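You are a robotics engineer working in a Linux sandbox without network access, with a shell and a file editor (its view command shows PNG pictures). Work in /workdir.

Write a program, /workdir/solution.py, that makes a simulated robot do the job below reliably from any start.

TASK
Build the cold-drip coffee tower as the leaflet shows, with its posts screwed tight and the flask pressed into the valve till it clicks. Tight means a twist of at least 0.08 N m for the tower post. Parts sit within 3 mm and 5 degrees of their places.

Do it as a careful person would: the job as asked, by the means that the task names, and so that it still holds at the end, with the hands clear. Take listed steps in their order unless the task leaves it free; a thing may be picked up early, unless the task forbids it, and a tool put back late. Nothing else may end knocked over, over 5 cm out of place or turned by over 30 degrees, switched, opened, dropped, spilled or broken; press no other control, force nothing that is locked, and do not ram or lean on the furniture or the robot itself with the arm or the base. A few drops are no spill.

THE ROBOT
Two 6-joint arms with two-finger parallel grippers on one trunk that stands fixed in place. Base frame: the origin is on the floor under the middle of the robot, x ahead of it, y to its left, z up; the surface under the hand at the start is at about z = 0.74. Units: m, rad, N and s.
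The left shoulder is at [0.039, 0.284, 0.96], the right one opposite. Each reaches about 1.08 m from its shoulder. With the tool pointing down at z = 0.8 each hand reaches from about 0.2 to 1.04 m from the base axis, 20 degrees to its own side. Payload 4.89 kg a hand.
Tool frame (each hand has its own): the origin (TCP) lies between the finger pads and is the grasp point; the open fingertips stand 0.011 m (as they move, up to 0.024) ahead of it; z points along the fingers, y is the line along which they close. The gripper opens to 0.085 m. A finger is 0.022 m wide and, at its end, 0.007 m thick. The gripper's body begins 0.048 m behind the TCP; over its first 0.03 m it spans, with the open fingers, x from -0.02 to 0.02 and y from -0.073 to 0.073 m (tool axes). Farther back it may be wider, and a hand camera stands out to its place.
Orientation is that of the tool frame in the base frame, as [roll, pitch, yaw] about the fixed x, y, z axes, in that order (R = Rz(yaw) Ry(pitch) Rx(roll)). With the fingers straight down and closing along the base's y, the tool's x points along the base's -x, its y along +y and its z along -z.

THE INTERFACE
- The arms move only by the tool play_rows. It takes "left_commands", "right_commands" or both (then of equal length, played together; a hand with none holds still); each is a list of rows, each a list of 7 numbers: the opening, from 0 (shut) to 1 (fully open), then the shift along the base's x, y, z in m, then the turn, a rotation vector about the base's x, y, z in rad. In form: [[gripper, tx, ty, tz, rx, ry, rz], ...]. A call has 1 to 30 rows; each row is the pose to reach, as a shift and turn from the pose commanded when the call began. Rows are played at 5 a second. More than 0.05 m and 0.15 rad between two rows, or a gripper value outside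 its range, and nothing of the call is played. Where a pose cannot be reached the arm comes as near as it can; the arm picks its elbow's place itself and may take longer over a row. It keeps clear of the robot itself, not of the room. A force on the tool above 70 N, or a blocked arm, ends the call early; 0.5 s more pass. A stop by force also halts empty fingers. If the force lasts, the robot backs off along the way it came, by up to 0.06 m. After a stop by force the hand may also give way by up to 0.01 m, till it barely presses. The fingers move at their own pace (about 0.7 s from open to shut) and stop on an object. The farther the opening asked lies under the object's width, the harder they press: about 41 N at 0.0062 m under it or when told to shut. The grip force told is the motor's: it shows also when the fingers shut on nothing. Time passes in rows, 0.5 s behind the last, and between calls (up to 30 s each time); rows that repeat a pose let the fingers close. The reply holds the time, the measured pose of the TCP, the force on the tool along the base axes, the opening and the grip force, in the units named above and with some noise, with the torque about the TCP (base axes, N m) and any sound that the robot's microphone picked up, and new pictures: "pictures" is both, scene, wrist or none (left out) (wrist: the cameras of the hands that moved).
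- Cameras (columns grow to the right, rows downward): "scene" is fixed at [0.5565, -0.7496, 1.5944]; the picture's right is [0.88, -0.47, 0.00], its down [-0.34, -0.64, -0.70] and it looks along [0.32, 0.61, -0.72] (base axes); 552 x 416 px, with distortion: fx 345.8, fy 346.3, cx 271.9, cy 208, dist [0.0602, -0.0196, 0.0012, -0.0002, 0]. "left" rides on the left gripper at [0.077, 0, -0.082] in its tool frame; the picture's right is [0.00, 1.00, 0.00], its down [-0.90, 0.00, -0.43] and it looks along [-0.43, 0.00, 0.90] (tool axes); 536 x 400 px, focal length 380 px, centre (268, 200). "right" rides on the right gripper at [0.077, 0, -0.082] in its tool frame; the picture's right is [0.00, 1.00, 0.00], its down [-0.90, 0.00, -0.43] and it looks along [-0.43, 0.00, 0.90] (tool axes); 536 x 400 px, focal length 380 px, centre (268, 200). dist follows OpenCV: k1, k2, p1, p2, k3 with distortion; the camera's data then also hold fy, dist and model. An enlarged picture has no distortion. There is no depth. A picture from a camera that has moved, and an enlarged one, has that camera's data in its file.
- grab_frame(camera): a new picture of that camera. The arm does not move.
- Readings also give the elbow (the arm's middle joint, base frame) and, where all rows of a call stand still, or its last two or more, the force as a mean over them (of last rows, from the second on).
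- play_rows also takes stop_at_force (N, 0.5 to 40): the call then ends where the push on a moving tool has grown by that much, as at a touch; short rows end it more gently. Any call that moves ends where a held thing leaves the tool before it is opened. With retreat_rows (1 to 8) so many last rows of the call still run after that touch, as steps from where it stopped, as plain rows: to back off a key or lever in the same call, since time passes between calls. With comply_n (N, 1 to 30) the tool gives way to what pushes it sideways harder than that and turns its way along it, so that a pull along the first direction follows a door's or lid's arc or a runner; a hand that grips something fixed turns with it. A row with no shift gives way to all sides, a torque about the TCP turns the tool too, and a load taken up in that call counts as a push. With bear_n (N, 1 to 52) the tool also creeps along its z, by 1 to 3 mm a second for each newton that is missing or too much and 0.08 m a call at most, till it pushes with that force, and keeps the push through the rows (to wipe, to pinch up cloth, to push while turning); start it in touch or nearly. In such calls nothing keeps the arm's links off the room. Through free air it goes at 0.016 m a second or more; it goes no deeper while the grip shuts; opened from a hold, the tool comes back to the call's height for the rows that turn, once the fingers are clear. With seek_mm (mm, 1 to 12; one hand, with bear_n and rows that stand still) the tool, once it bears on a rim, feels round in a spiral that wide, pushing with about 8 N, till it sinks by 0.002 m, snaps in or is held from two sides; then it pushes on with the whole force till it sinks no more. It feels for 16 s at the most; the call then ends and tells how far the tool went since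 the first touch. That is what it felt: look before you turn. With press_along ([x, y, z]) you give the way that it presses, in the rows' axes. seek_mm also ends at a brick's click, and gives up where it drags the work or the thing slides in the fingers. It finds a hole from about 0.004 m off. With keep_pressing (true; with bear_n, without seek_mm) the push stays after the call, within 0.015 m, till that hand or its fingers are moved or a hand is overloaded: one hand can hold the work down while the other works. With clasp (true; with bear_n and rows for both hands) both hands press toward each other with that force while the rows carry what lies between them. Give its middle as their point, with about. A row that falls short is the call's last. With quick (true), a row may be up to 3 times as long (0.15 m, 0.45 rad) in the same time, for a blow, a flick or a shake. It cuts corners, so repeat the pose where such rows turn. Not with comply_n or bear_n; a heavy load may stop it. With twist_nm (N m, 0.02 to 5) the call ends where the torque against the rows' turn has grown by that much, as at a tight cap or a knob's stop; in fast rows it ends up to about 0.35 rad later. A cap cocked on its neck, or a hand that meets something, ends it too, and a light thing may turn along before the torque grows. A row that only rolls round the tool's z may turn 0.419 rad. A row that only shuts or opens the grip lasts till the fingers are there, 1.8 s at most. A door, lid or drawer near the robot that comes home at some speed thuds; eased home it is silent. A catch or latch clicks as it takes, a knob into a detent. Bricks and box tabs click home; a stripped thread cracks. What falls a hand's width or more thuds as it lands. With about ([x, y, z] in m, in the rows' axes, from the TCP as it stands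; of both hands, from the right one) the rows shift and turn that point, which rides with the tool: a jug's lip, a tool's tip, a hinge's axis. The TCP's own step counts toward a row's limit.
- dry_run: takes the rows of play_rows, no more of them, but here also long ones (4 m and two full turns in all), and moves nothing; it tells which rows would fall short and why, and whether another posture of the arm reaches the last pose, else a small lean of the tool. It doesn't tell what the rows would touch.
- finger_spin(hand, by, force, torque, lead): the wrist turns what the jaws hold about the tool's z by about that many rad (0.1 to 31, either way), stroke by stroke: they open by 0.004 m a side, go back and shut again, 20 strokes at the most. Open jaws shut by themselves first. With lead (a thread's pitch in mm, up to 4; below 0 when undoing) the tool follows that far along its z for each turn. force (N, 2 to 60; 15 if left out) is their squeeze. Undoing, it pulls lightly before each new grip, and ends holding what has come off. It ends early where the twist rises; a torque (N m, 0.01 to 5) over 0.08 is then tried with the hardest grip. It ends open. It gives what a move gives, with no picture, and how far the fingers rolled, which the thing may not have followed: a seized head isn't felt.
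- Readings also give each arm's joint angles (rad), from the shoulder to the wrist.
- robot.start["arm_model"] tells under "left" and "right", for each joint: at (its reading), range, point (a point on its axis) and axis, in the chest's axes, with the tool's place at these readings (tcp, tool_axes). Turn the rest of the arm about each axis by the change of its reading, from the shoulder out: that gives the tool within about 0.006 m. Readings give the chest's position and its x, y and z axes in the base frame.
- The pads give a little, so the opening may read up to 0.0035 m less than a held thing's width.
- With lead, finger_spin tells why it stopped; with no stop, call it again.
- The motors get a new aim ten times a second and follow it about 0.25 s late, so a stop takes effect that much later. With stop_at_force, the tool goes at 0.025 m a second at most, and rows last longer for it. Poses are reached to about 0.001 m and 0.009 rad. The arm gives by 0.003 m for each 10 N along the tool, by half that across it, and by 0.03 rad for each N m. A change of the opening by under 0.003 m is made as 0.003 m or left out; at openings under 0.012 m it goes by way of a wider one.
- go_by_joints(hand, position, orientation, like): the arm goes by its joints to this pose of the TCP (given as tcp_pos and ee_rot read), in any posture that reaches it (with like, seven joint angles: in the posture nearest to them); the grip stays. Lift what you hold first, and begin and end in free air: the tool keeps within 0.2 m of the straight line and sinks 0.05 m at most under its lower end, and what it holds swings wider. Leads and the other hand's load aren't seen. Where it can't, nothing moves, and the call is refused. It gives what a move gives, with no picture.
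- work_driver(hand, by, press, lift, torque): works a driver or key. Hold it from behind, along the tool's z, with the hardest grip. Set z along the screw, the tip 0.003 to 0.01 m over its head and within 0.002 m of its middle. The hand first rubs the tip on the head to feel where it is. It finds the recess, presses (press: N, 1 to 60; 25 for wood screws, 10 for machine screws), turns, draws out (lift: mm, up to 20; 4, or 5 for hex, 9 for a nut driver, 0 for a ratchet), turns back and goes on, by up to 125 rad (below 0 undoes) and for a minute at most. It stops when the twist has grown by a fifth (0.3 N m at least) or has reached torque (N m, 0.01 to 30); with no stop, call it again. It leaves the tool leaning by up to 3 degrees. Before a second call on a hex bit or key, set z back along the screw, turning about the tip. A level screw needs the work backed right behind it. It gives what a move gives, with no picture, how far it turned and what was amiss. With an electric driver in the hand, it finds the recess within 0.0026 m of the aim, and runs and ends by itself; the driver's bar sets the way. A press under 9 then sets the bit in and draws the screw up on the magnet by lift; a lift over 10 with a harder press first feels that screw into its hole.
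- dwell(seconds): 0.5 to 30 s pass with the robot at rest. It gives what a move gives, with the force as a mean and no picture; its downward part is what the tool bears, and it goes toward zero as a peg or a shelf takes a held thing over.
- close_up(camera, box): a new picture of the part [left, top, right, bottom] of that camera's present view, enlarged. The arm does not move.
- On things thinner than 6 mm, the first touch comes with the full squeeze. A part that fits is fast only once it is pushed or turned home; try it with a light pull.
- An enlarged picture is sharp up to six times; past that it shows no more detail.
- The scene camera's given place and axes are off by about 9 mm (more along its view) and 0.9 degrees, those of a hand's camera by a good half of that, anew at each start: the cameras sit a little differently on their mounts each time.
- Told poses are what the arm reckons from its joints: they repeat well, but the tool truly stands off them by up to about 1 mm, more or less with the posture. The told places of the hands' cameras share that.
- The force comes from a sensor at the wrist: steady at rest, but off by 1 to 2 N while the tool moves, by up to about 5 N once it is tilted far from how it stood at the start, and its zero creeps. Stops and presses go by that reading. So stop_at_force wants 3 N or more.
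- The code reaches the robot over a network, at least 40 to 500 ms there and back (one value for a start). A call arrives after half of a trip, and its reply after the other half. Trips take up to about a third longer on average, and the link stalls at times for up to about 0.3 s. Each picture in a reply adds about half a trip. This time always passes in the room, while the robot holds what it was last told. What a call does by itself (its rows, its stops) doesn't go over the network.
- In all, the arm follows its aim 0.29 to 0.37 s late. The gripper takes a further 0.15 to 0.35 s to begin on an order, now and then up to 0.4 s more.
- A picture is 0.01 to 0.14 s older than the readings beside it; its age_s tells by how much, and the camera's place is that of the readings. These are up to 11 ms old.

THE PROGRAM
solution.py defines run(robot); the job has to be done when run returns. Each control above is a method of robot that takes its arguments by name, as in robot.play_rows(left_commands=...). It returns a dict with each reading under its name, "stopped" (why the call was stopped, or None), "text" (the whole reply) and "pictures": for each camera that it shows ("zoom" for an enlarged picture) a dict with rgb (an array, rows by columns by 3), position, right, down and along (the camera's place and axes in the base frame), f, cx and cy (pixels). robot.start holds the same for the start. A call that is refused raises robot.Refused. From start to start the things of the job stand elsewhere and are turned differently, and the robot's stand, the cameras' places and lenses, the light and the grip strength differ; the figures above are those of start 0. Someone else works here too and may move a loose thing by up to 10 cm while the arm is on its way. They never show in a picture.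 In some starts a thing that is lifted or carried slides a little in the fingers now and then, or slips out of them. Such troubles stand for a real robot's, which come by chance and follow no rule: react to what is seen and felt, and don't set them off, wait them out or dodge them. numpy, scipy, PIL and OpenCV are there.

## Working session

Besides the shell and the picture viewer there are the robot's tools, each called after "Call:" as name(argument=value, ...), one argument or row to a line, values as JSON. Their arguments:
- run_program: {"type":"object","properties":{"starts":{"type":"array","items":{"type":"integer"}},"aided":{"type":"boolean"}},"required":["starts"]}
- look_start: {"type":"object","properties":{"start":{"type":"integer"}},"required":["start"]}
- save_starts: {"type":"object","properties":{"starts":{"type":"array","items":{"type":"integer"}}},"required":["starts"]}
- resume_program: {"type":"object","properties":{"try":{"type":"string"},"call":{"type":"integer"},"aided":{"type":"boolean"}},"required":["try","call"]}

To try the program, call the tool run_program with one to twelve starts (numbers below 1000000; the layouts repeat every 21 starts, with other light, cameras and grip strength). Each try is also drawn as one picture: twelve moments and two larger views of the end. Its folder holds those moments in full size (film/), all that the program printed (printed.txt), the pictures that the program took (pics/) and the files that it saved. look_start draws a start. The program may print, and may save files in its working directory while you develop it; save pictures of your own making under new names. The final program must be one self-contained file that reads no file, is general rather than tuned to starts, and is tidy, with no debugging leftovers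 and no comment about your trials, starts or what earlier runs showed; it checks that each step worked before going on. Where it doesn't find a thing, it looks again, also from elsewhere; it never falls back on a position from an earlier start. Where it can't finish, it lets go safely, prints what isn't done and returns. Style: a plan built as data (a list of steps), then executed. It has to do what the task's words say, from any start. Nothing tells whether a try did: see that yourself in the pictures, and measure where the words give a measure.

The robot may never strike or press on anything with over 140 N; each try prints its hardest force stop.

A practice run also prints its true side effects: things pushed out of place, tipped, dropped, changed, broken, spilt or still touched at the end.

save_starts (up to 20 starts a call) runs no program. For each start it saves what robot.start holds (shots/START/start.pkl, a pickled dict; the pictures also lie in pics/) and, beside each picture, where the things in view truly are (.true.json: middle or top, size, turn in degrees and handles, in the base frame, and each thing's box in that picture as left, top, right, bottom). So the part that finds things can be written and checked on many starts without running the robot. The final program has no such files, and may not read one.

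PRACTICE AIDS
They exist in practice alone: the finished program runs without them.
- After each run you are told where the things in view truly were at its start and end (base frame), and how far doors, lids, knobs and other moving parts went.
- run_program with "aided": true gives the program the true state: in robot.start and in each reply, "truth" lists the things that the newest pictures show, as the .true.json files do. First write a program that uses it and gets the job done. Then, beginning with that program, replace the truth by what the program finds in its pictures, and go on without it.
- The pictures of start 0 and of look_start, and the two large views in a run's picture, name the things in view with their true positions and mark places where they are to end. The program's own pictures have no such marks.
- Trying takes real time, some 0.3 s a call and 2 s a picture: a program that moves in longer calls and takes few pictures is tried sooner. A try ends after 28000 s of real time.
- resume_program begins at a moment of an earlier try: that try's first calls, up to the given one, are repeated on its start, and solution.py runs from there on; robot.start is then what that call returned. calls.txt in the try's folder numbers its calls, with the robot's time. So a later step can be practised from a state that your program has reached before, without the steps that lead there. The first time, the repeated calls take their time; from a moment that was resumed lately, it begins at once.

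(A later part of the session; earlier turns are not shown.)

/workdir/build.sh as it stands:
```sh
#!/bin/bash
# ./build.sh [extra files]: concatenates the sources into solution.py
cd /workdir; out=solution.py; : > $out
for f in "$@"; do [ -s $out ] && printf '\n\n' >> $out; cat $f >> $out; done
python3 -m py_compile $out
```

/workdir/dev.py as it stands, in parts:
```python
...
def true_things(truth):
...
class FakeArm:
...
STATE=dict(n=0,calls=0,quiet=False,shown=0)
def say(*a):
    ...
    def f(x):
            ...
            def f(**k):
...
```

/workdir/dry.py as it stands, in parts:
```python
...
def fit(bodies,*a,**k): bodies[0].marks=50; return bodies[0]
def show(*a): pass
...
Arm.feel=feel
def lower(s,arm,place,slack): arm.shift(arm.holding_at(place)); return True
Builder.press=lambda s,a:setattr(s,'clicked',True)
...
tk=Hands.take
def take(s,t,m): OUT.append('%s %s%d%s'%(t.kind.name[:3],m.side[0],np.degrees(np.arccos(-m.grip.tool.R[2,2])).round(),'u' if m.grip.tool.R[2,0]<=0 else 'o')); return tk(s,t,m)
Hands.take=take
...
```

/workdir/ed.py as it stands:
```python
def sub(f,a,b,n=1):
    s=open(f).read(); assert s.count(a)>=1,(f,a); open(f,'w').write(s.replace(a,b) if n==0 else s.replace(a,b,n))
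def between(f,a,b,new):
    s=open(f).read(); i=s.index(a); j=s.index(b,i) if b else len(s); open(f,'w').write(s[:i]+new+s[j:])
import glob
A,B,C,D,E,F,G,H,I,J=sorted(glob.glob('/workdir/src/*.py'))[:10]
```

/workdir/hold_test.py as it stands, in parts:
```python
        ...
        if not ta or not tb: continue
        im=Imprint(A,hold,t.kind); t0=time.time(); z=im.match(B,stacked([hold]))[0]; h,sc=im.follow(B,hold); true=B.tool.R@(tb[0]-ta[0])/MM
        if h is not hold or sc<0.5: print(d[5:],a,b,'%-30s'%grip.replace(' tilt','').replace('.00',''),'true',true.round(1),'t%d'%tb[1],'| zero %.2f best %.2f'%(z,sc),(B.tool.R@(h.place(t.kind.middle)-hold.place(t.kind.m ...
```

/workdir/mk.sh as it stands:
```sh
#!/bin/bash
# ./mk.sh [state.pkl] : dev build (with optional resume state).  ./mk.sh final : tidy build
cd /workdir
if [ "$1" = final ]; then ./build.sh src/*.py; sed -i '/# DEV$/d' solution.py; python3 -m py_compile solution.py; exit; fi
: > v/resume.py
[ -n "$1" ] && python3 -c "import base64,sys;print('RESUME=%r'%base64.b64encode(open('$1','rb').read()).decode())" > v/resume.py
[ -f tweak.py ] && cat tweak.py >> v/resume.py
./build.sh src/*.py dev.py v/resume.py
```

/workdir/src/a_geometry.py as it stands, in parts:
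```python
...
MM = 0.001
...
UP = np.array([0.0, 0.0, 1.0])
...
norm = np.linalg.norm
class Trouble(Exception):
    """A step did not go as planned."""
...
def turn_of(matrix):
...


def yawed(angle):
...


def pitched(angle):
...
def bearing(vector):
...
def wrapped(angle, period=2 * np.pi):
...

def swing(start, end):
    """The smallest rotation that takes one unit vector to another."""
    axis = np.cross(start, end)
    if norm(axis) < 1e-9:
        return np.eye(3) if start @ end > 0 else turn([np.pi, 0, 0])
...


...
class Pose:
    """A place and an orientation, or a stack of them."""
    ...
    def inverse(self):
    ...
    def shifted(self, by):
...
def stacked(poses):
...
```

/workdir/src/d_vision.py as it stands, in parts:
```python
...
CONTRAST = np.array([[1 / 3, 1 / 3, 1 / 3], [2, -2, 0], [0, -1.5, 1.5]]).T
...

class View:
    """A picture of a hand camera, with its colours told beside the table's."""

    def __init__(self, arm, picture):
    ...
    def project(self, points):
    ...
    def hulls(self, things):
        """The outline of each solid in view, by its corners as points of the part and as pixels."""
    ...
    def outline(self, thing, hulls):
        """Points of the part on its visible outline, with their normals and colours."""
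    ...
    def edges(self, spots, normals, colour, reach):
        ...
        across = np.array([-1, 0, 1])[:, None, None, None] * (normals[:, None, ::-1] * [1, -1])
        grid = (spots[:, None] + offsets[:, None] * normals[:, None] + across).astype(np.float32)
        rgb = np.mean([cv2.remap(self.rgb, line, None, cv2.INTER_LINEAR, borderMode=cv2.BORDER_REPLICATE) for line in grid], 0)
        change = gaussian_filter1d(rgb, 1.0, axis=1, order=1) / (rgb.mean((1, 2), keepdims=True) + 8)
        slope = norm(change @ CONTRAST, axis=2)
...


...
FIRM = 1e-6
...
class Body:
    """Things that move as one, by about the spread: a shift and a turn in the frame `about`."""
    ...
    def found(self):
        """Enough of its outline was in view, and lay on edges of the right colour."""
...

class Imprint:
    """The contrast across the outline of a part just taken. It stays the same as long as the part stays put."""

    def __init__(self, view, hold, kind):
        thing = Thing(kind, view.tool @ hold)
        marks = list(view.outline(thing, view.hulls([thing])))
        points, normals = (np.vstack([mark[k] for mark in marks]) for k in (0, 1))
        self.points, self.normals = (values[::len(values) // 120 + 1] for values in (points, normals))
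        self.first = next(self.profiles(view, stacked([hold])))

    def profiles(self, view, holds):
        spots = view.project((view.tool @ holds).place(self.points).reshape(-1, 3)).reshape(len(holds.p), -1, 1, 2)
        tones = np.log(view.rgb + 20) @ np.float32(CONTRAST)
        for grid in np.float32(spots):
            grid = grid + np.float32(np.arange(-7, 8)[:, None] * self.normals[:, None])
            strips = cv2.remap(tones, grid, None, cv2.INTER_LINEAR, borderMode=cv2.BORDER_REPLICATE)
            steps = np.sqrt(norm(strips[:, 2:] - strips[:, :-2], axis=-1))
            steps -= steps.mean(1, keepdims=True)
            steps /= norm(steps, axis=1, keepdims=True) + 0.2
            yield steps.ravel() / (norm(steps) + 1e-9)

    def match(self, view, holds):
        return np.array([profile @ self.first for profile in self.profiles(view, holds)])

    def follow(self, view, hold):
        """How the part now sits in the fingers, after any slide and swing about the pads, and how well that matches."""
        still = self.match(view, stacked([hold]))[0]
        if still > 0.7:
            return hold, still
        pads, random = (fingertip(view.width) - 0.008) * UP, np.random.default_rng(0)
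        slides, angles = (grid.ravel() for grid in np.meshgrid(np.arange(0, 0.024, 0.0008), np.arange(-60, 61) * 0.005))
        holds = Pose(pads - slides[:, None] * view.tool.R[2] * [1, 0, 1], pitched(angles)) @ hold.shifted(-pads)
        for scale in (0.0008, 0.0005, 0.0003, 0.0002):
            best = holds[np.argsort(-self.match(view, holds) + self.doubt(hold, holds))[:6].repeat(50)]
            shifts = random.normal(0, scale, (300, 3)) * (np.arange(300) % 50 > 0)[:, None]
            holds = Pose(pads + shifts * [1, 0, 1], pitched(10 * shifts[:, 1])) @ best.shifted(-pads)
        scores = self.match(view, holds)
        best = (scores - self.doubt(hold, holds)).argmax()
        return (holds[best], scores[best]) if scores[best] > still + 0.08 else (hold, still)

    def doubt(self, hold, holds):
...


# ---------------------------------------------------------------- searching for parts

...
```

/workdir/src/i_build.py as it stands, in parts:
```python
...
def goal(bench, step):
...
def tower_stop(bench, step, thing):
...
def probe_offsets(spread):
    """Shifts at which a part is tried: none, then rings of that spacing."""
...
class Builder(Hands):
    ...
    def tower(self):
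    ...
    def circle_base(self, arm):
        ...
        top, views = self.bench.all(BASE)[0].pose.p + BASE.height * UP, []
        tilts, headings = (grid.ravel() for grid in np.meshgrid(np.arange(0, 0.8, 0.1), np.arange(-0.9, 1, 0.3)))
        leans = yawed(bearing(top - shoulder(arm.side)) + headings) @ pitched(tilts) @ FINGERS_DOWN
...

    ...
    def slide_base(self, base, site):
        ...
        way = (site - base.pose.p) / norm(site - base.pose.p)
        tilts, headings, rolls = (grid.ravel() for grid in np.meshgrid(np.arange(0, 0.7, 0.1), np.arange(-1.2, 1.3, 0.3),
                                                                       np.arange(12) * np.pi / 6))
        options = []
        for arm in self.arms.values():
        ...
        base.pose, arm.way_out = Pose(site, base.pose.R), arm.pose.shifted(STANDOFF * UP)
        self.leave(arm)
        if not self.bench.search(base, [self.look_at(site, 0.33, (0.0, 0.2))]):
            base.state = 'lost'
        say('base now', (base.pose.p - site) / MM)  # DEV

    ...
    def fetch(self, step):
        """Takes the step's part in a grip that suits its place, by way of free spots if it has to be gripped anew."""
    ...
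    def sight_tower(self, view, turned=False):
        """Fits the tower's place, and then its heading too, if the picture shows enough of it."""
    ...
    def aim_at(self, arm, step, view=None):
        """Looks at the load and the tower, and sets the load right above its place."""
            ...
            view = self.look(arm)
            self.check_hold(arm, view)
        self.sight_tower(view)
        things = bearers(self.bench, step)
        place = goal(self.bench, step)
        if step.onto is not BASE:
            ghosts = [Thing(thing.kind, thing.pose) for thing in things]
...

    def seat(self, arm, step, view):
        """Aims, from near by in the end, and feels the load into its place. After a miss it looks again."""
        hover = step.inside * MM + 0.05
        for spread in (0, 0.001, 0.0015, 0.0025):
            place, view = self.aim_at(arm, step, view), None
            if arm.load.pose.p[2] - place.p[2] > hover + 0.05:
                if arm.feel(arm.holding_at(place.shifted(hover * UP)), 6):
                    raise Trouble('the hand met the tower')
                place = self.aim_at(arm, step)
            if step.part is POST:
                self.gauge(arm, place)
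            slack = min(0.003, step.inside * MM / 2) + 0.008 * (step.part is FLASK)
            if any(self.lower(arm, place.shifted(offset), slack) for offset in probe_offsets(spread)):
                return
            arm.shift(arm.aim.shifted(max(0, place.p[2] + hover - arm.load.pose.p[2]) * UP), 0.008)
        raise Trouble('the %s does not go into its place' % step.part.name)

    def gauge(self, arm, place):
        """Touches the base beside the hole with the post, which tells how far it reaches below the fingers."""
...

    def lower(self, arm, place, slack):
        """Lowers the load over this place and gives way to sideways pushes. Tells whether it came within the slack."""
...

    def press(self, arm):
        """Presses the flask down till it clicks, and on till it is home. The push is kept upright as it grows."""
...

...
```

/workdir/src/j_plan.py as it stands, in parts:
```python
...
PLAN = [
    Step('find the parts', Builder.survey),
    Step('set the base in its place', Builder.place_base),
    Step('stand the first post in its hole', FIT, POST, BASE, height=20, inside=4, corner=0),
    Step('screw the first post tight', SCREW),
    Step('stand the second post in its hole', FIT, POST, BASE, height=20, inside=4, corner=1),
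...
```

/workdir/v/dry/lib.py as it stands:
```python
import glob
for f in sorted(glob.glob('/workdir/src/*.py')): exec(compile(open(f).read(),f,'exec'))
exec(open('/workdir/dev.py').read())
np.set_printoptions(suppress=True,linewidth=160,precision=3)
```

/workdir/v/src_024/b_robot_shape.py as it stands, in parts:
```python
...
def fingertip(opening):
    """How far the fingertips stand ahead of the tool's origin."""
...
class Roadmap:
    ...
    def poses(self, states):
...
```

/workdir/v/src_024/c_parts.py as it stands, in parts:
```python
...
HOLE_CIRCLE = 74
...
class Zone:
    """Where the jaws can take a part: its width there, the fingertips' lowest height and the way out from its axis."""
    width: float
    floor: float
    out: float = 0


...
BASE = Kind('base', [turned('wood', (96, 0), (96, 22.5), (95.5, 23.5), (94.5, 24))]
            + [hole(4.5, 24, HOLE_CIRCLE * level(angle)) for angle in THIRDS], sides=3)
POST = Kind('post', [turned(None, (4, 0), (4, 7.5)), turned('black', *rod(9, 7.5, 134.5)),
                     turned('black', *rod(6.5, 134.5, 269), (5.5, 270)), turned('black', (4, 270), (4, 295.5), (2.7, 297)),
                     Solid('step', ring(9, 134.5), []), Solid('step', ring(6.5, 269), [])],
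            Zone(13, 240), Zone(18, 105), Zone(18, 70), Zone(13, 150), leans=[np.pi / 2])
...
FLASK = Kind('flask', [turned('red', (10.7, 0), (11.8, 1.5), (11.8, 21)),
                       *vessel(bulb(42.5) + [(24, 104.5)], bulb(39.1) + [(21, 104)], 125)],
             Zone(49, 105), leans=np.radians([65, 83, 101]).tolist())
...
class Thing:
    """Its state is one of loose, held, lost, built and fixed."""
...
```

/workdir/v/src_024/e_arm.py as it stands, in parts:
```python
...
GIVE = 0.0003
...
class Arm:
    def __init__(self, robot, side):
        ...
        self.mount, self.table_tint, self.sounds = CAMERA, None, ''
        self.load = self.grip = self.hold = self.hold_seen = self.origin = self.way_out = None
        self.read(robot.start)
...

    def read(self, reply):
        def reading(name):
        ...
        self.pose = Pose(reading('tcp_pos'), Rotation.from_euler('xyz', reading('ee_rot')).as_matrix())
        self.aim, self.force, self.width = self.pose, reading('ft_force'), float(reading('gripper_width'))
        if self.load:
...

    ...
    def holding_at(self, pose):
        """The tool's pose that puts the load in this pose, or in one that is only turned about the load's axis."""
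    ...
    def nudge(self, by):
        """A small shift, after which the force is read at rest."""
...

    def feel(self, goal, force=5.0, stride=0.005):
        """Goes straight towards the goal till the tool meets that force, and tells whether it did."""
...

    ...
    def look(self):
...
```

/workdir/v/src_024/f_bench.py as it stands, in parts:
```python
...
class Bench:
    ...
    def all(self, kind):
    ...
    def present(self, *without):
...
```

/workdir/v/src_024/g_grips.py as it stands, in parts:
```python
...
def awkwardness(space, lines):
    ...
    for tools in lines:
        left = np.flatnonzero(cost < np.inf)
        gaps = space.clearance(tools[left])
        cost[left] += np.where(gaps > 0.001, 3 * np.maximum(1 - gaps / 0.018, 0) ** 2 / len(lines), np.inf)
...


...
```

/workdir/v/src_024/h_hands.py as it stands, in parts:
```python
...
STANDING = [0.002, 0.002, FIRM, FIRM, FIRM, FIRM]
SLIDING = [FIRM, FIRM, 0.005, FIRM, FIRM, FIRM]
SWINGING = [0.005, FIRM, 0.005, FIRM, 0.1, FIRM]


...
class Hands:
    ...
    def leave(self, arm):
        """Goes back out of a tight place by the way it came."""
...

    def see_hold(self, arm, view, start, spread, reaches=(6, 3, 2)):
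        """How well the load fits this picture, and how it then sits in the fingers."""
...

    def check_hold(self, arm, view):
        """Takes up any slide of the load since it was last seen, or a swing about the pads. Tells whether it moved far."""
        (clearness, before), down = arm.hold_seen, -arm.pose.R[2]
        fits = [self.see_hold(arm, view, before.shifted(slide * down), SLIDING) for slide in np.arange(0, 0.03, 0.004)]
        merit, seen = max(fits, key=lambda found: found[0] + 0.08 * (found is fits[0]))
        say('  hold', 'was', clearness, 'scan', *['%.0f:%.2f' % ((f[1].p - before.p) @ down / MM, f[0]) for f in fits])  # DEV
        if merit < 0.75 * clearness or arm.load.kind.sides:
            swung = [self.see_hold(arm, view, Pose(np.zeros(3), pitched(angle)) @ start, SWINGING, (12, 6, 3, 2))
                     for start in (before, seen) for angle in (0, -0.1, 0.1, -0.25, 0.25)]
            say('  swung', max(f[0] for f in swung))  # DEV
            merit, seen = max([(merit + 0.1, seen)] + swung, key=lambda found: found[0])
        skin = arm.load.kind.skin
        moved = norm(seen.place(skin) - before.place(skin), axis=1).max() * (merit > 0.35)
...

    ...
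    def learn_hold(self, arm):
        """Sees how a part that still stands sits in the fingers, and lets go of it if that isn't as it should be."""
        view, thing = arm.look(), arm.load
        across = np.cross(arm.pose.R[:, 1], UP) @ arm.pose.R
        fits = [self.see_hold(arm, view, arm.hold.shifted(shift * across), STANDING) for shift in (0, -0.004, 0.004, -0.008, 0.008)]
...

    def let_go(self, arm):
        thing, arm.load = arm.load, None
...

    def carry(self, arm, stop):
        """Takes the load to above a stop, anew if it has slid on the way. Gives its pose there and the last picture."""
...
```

```bash
cd /workdir; export OMP_NUM_THREADS=1; python3 - <<'E'
exec(open('ed.py').read())
between(D,"class Imprint:","# ---------------------------------------------------------------- searching for parts",'''class Imprint:
    """The contrast across the outline of a part just taken. It stays the same as long as the part stays put."""

    def __init__(self, view, hold, kind):
        thing = Thing(kind, view.tool @ hold)
        marks = list(view.outline(thing, view.hulls([thing])))
        points, normals = (np.vstack([mark[k] for mark in marks]) for k in (0, 1))
        self.points, self.normals = (values[::len(values) // 120 + 1] for values in (points, normals))
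        self.hold, self.first, self.likeness = hold, next(self.profiles(view, stacked([hold]))), 1

    def profiles(self, view, holds):
        spots = view.project((view.tool @ holds).place(self.points).reshape(-1, 3)).reshape(len(holds.p), -1, 1, 2)
        tones, across = np.log(view.rgb + 20) @ np.float32(CONTRAST), np.arange(-7, 8)[:, None] * self.normals[:, None]
        for places in spots:
            steps = np.sqrt(norm(np.diff(sampled(tones, places + across), axis=1), axis=-1))
            steps = (steps[:, 1:] + steps[:, :-1]) / 2 - steps.mean(1, keepdims=True)
            steps /= norm(steps, axis=1, keepdims=True) + 0.15
            yield steps.ravel() / (norm(steps) + 1e-9)

    def match(self, view, holds):
        """How alike the picture is for each hold, made a little less by its distance from the last one."""
        some = self.points[::10]
        distances = norm(holds.place(some) - self.hold.place(some), axis=-1).mean(1)
        return np.array([profile @ self.first for profile in self.profiles(view, holds)]) - 8 * distances

    def follow(self, view):
        """The part's move in the tool's frame since the last picture: a slide down and a swing about the pads."""
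        before, self.likeness = self.hold, self.match(view, stacked([self.hold]))[0]
        if self.likeness < 0.7:
            pads, random = (fingertip(view.width) - 0.008) * UP, np.random.default_rng(0)
            slides, angles = combinations(np.arange(0, 0.024, 0.0008), np.arange(-60, 61) * 0.005)
            holds = Pose(pads - slides[:, None] * view.tool.R[2] * [1, 0, 1], pitched(angles)) @ before.shifted(-pads)
            for scale in (0.0008, 0.0005, 0.0003, 0.0002):
                best = holds[np.argsort(-self.match(view, holds))[:6].repeat(50)]
                moves = random.normal(0, scale, (300, 3)) * (np.arange(300) % 50 > 0)[:, None]
                holds = Pose(pads + moves * [1, 0, 1], pitched(10 * moves[:, 1])) @ best.shifted(-pads)
            scores = self.match(view, holds)
            if scores.max() > max(self.likeness + 0.07, 0.25):
                self.hold, self.likeness = holds[scores.argmax()], scores.max()
        return self.hold @ before.inverse()


''')
sub(D,"""            steps = np.sqrt(norm(np.diff(sampled(tones, places + across), axis=1), axis=-1))
            steps = (steps[:, 1:] + steps[:, :-1]) / 2 - steps.mean(1, keepdims=True)
            steps /= norm(steps, axis=1, keepdims=True) + 0.15
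""","""            strips = sampled(tones, places + across)
            steps = np.sqrt(norm(strips[:, 2:] - strips[:, :-2], axis=-1))
            steps -= steps.mean(1, keepdims=True)
            steps /= norm(steps, axis=1, keepdims=True) + 0.2
""")
sub(D,"class View:",'''def sampled(image, pixels):
    return cv2.remap(image, np.float32(pixels), None, cv2.INTER_LINEAR, borderMode=cv2.BORDER_REPLICATE)


class View:''')
sub(D,"""        grid = (spots[:, None] + offsets[:, None] * normals[:, None] + across).astype(np.float32)
        rgb = np.mean([cv2.remap(self.rgb, line, None, cv2.INTER_LINEAR, borderMode=cv2.BORDER_REPLICATE) for line in grid], 0)
""","""        grid = spots[:, None] + offsets[:, None] * normals[:, None] + across
        rgb = np.mean([sampled(self.rgb, lines) for lines in grid], 0)
""")
sub(A,"def swing(",'''def combinations(*ranges):
    return [grid.ravel() for grid in np.meshgrid(*ranges)]


def swing(''')
sub(I,"(grid.ravel() for grid in np.meshgrid(np.arange(0, 0.8, 0.1), np.arange(-0.9, 1, 0.3)))","combinations(np.arange(0, 0.8, 0.1), np.arange(-0.9, 1, 0.3))")
between(I,"        tilts, headings, rolls = (grid","        options = []","        tilts, headings, rolls = combinations(np.arange(0, 0.7, 0.1), np.arange(-1.2, 1.3, 0.3), np.arange(12) * np.pi / 6)\n")
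between(H,"    def see_hold(","    def take(",'''    def check_hold(self, arm, view):
        """Takes up any slide or swing of the load since it was last seen, and tells whether it moved far."""
        skin, arm.hold = arm.hold.place(arm.load.kind.skin), arm.imprint.follow(view) @ arm.hold
        moved = norm(arm.hold.place(arm.load.kind.skin) - skin, axis=1).max()
        say('  hold', arm.imprint.likeness, *(['SLID', moved / MM, 'tilt', np.degrees((arm.pose @ arm.hold).tilt)] if moved > 1e-4 else []))  # DEV
        if moved > 0.004:
            arm.grip = replace(arm.grip, tool=arm.hold.inverse(), as_planned=False)
        arm.load.pose = arm.pose @ arm.hold
        show(view, [arm.load], self.bench.present(arm.load))  # DEV
        return moved > 0.004

''')
between(H,"        view, thing = arm.look(), arm.load\n        across","    def let_go",'''        view, thing, fits = arm.look(), arm.load, []
        for shift in (0, -0.004, 0.004, -0.008, 0.008):
            ghost = Thing(thing.kind, (arm.pose @ arm.hold).shifted(shift * np.cross(arm.pose.R[:, 1], UP)))
            body = fit([Body([ghost], STANDING, Pose(ghost.middle))], [view], self.bench.present(thing), (6, 3, 2))
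            fits.append((body.merit, arm.pose.inverse() @ ghost.pose))
        merit, seen = max(fits, key=lambda found: found[0] + 0.1 * (found is fits[0]))
        say('  stands', merit, (seen.p - arm.hold.p) / MM, *['%.2f' % f[0] for f in fits])  # DEV
        show(view, [Thing(thing.kind, arm.pose @ seen)], self.bench.present(thing))  # DEV
        if merit < 0.3 or norm(seen.p - arm.hold.p) > 0.004:
            self.let_go(arm)
            thing.state = 'lost'
            raise Trouble('the %s sat askew in the fingers' % thing.kind.name)
        arm.hold = arm.hold.shifted((seen.p - arm.hold.p) * [1, 0, 1] * (merit > 0.4))
        arm.imprint = Imprint(view, seen, thing.kind)

''')
sub(H,"SLIDING = [FIRM, FIRM, 0.005, FIRM, FIRM, FIRM]\nSWINGING = [0.005, FIRM, 0.005, FIRM, 0.1, FIRM]\n","")
sub(E,"self.hold = self.hold_seen =","self.hold = self.imprint =")
sub(G,"    width: float\n    cost: float\n","    width: float\n    cost: float\n    as_planned: bool = True\n")
sub(G,"            left = np.flatnonzero(cost < np.inf)\n            away","            left = np.flatnonzero((cost < np.inf) & grip.as_planned)\n            away")
sub(E,"self.aim, self.force, self.width = self.pose, reading('ft_force'), float(reading('gripper_width'))","self.aim, self.width = self.pose, float(reading('gripper_width'))\n        self.force, self.torque = reading('ft_force'), reading('ft_torque')")
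sub(I,"""            self.check_hold(arm, view)
        self.sight_tower(view)
""","""            self.check_hold(arm, view)
        if arm.imprint.likeness < 0.2:
            raise Trouble('the %s has turned in the fingers' % step.part.name)
        self.sight_tower(view)
""")
between(I,"    def seat(self","    def gauge(",'''    def seat(self, arm, step, view):
        """Aims, from near by in the end, and feels the load into its place. After a miss it looks again."""
        hover = step.inside * MM + 0.05
        for spread in (0, 0.001, 0.0015, 0.0025):
            place, view = self.aim_at(arm, step, view), None
            if arm.load.pose.p[2] - place.p[2] > hover + 0.05:
                if arm.feel(arm.holding_at(place.shifted(hover * UP)), 6):
                    raise Trouble('the hand met the tower')
                place = self.aim_at(arm, step)
            if step.part is POST:
                self.gauge(arm, place)
            if any(self.lower(arm, place.shifted(offset), step) for offset in probe_offsets(spread)):
                return
            self.withdraw(arm, place.p[2] + hover)
        self.tower_in_doubt = True
        raise Trouble('the %s does not go into its place' % step.part.name)

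''')
between(I,"    def lower(self","    def press(",'''    def lower(self, arm, place, step):
        """Lowers the load over this place and gives way to sideways pushes. Tells whether it went all the way."""
        def height():
            return arm.load.pose.p[2] - place.p[2]
        slack = min(0.003, step.inside * MM / 2) + 0.008 * (step.part is FLASK)
        arm.nudge((arm.holding_at(place).p - arm.aim.p) * [1, 1, 0])
        free, blocks = arm.force, 0
        for _ in range(24):
            near = height() < 0.012
            touched = arm.feel(arm.aim.shifted(-(height() + 0.005 if near else min(height() - 0.008, 0.04)) * UP),
                               4, 0.002 if near else 0.004)
            arm.nudge(-0.001 * touched * UP)
            push = arm.force - free
            say('  lower', touched, (arm.load.pose.p - place.p) / MM, 'push', push, 'Tz', arm.torque[2])  # DEV
            blocked, sideways = touched and push[2] > 2, push * [1, 1, 0]
            if height() < (slack if blocked else -0.003):
                return True
            blocks += blocked
            on_posts = step.part.sides and height() < step.inside * MM - 0.006
            if blocks > (10 if on_posts else 3) or blocked and not on_posts and norm(sideways) < 1.2:
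                break
            if norm(sideways) > 1.2:
                arm.nudge(0.0015 * blocked * UP + sideways * (0.0007 / norm(sideways) if blocked else 0.00015))
            if blocked and on_posts:
                arm.wiggle(min(0.001 + 0.0004 * blocks, 0.003), GIVE * (push[2] - 4))
        arm.nudge(0.003 * UP)
        return False

    def withdraw(self, arm, height):
        """Lifts the load to that height, with less force than would lift the tower. If it sticks, it is let go."""
        for _ in range(6):
            if not arm.feel(arm.aim.shifted(max(0.001, height - arm.load.pose.p[2]) * UP), 6):
                return
            arm.nudge(-0.001 * UP)
            arm.wiggle(0.002, 0)
        thing = arm.load
        self.let_go(arm)
        thing.state = 'lost'
        raise Trouble('the %s is stuck' % thing.kind.name)

''')
sub(E,"    def feel(self",'''    def wiggle(self, size, rise):
        """Shifts the load to and fro and turns it about its axis, less and less, so that what holds it lines up."""
        phases = np.arange(1, 25) * np.pi / 4
        sizes, axis = size * np.minimum(1, np.linspace(2, 0, 24)), self.load.pose.p
        shifts = sizes[:, None] * np.c_[np.sin(phases), np.sin(phases * 2 / 3), 0 * phases] + rise * UP
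        self.play(Pose(axis + shifts, yawed(sizes / (HOLE_CIRCLE * MM) * np.sin(phases * 4 / 3))) @ self.aim.shifted(-axis))

    def feel(self''')
sub(I,"""            try:
                self.leave(arm)
""","""            try:
                if arm.load and arm.way_out:
                    self.withdraw(arm, arm.load.pose.p[2] + arm.way_out.p[2] - arm.pose.p[2])
                self.leave(arm)
""")
between('hold_test.py',"        im=Imprint(A,hold",None,'''        im=Imprint(A,hold,t.kind); t0=time.time(); z=im.match(B,stacked([hold]))[0]; im.follow(B); h,sc=im.hold,im.likeness; true=B.tool.R@(tb[0]-ta[0])/MM
        if h is not hold or sc<0.5: print(d[5:],a,b,'%-30s'%grip.replace(' tilt','').replace('.00',''),'true',true.round(1),'t%d'%tb[1],'| zero %.2f best %.2f'%(z,sc),(B.tool.R@(h.place(t.kind.middle)-hold.place(t.kind.middle))/MM).round(1),'swing %.1f tilt %.1f'%(np.degrees(turn_of(h.R@hold.R.T)[1]),np.degrees((B.tool@h).tilt)),'%.1fs'%(time.time()-t0),flush=True)
''')
sub('dry.py',"def lower(s,arm,place,slack)","class Imprint:\n    likeness=1\n    def __init__(s,*a): pass\n    def follow(s,v): return Pose(np.zeros(3))\ndef lower(s,arm,place,slack)")
E
cat > tweak.py <<'E'
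def base_truth(arm):
    r=arm.robot.grab_frame(camera='scene'); return [(x['centre'][:2],x['yaw']) for x in r['truth'] if 'base' in x['name'] or 'post' in x['name']]
_play=Arm.play
def play(s,poses,**o):
    if STATE.get('watch') and s.load and not o:
        for k in range(0,len(poses.p),3):
            _play(s,poses[k:k+3]); say('chunk',s.pose.p,base_truth(s))
        return None
    return _play(s,poses,**o)
Arm.play=play
def experiment(b,step):
    STATE['watch']=True; arm=b.fetch(step); view=b.carry(arm,tower_stop(b.bench,step,arm.load))[1]; STATE['watch']=False
    for dx,dy,da in ((0,0,0),(0,2,1.3),(-2.5,0,0),(0,0,-2.2),(2,-2,1)):
        T=true_things(arm.robot.grab_frame(camera='scene')['truth']); posts=[t for t in T if t.kind is POST]; base=b.bench.all(BASE)[0]
        if dx or dy or da:
            old=goal(b.bench,step); mid=np.mean([t.pose.p for t in posts],0); yaw=np.mean([wrapped(bearing(t.pose.p-mid)-old.yaw,2*np.pi/3) for t in posts])
            ch=Pose((mid+np.array([dx,dy,0])*MM)*[1,1,0],yawed(yaw+np.radians(da)))@Pose(-old.p*[1,1,0])
            for t in b.tower(): t.pose=ch@t.pose
        say('#### error',dx,dy,da,base_truth(arm))
        b.seat(arm,step,None); say('seated',base_truth(arm))
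        b.withdraw(arm,goal(b.bench,step).p[2]+0.2); say('withdrawn',base_truth(arm))
    raise SystemExit
PLAN[10].action=experiment
_run=run
def run(robot):
    try: _run(robot)
    except SystemExit: pass
E
python3 hold_test.py runs/024_start{8,11} | cut -c1-170; python3 dry.py 3; ./mk.sh runs/024_start13/state10_217.pkl
```

```text
024_start8 88 89 flask left 25 over             true [-0.6 -1.9 -0.1] t2 | zero 0.23 best 0.37 [ 0.  -1.5  0.2] swing 1.7 tilt 1.5 0.4s
024_start8 88 90 flask left 25 over             true [ 0.  -2.9  0.7] t2 | zero 0.23 best 0.38 [ 0.  -1.7  0.6] swing 1.8 tilt 1.6 0.4s
024_start8 88 91 flask left 25 over             true [-0.4 -2.2  0.9] t2 | zero 0.24 best 0.40 [ 0.  -1.6  0.5] swing 1.8 tilt 1.6 0.5s
024_start11 53 54 large holder left 25 under     true [-0.2  0.1 -1.9] t2 | zero -0.14 best 0.80 [-0.   0.1 -1.6] swing -1.9 tilt 2.1 0.4s
024_start11 53 55 large holder left 25 under     true [ 0.5 -0.  -1.7] t0 | zero -0.05 best 0.80 [-0.1  0.1 -1.6] swing -1.8 tilt 0.1 0.4s
024_start11 100 101 flask right 25 over            true [-0.9 -0.6 -1.1] t1 | zero 0.27 best 0.55 [-0.2 -1.  -0.7] swing 0.0 tilt 0.3 0.6s
== 3
   car r0u, val r12o, pos l25o, pos l12o, pos l12o, car r0u, fun r0u, lar l25u, cup r0u, spr l12o, sma l0u, fin r12o, fin l0u, fin l12o, val l12o, fla r45o, lid r25o | sim 727 cpu 47 slack 0.01
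```

Call:
resume_program(
  try="024_start13",
  call=217,
  aided=true,
)

```text
start 13: the program ran to its end; ended at 1141 s after 207 calls; force stops 0; side effects: drip lower is still touched; picture: runs/025_start13/film.png
truly, at the start (base frame, m): weighted tower base middle [0.844, -0.135, 0.752], turned -104.0 degrees; brass finial middle [0.598, -0.155, 0.751], turned 50.0 degrees; brass finial middle [0.907, -0.504, 0.751], turned -179.0 degrees; brass finial middle [0.672, -0.211, 0.751], turned -93.0 degrees; large cup holder middle [0.659, 0.126, 0.747], turned 10.0 degrees; small cup holder middle [0.749, 0.329, 0.747], turned 37.0 degrees; glass carafe middle [0.651, -0.075, 0.79], turned -22.0 degrees; china funnel middle [0.773, -0.505, 0.751], turned -44.0 degrees; grounds cup middle [0.656, -0.498, 0.789], turned -140.0 degrees; drip spreader middle [0.65, -0.37, 0.762], turned 50.0 degrees; drip valve middle [0.669, -0.271, 0.766], turned -7.0 degrees; flask lid middle [0.75, -0.349, 0.75], turned -118.0 degrees; tower post middle [0.85, 0.146, 0.894], turned -88.0 degrees; tower post middle [0.852, 0.091, 0.894], turned -88.0 degrees; tower post middle [0.854, 0.036, 0.894], turned -88.0 degrees; water flask middle [0.866, -0.377, 0.808], turned -59.0 degrees
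truly, at the end (base frame, m): weighted tower base middle [0.696, -0.052, 0.752], turned -105.0 degrees; brass finial middle [0.598, -0.155, 0.751], turned 50.0 degrees; brass finial middle [0.907, -0.504, 0.751], turned -179.0 degrees; brass finial middle [0.672, -0.211, 0.751], turned -93.0 degrees; large cup holder middle [0.691, -0.035, 1.098], turned 15.0 degrees; small cup holder middle [0.749, 0.329, 0.747], turned 37.0 degrees; glass carafe middle [0.697, -0.052, 0.808], turned -18.0 degrees; china funnel middle [0.697, -0.052, 0.861], turned -7.0 degrees; grounds cup middle [0.656, -0.498, 0.789], turned -140.0 degrees; drip spreader middle [0.65, -0.37, 0.762], turned 50.0 degrees; drip valve middle [0.669, -0.271, 0.766], turned -7.0 degrees; flask lid middle [0.75, -0.349, 0.75], turned -118.0 degrees; tower post middle [0.643, -0.104, 0.905], turned -110.0 degrees; tower post middle [0.677, 0.02, 0.905], turned -99.0 degrees; tower post middle [0.767, -0.071, 0.905], turned -98.0 degrees; water flask middle [0.866, -0.377, 0.808], turned -59.0 degrees
```

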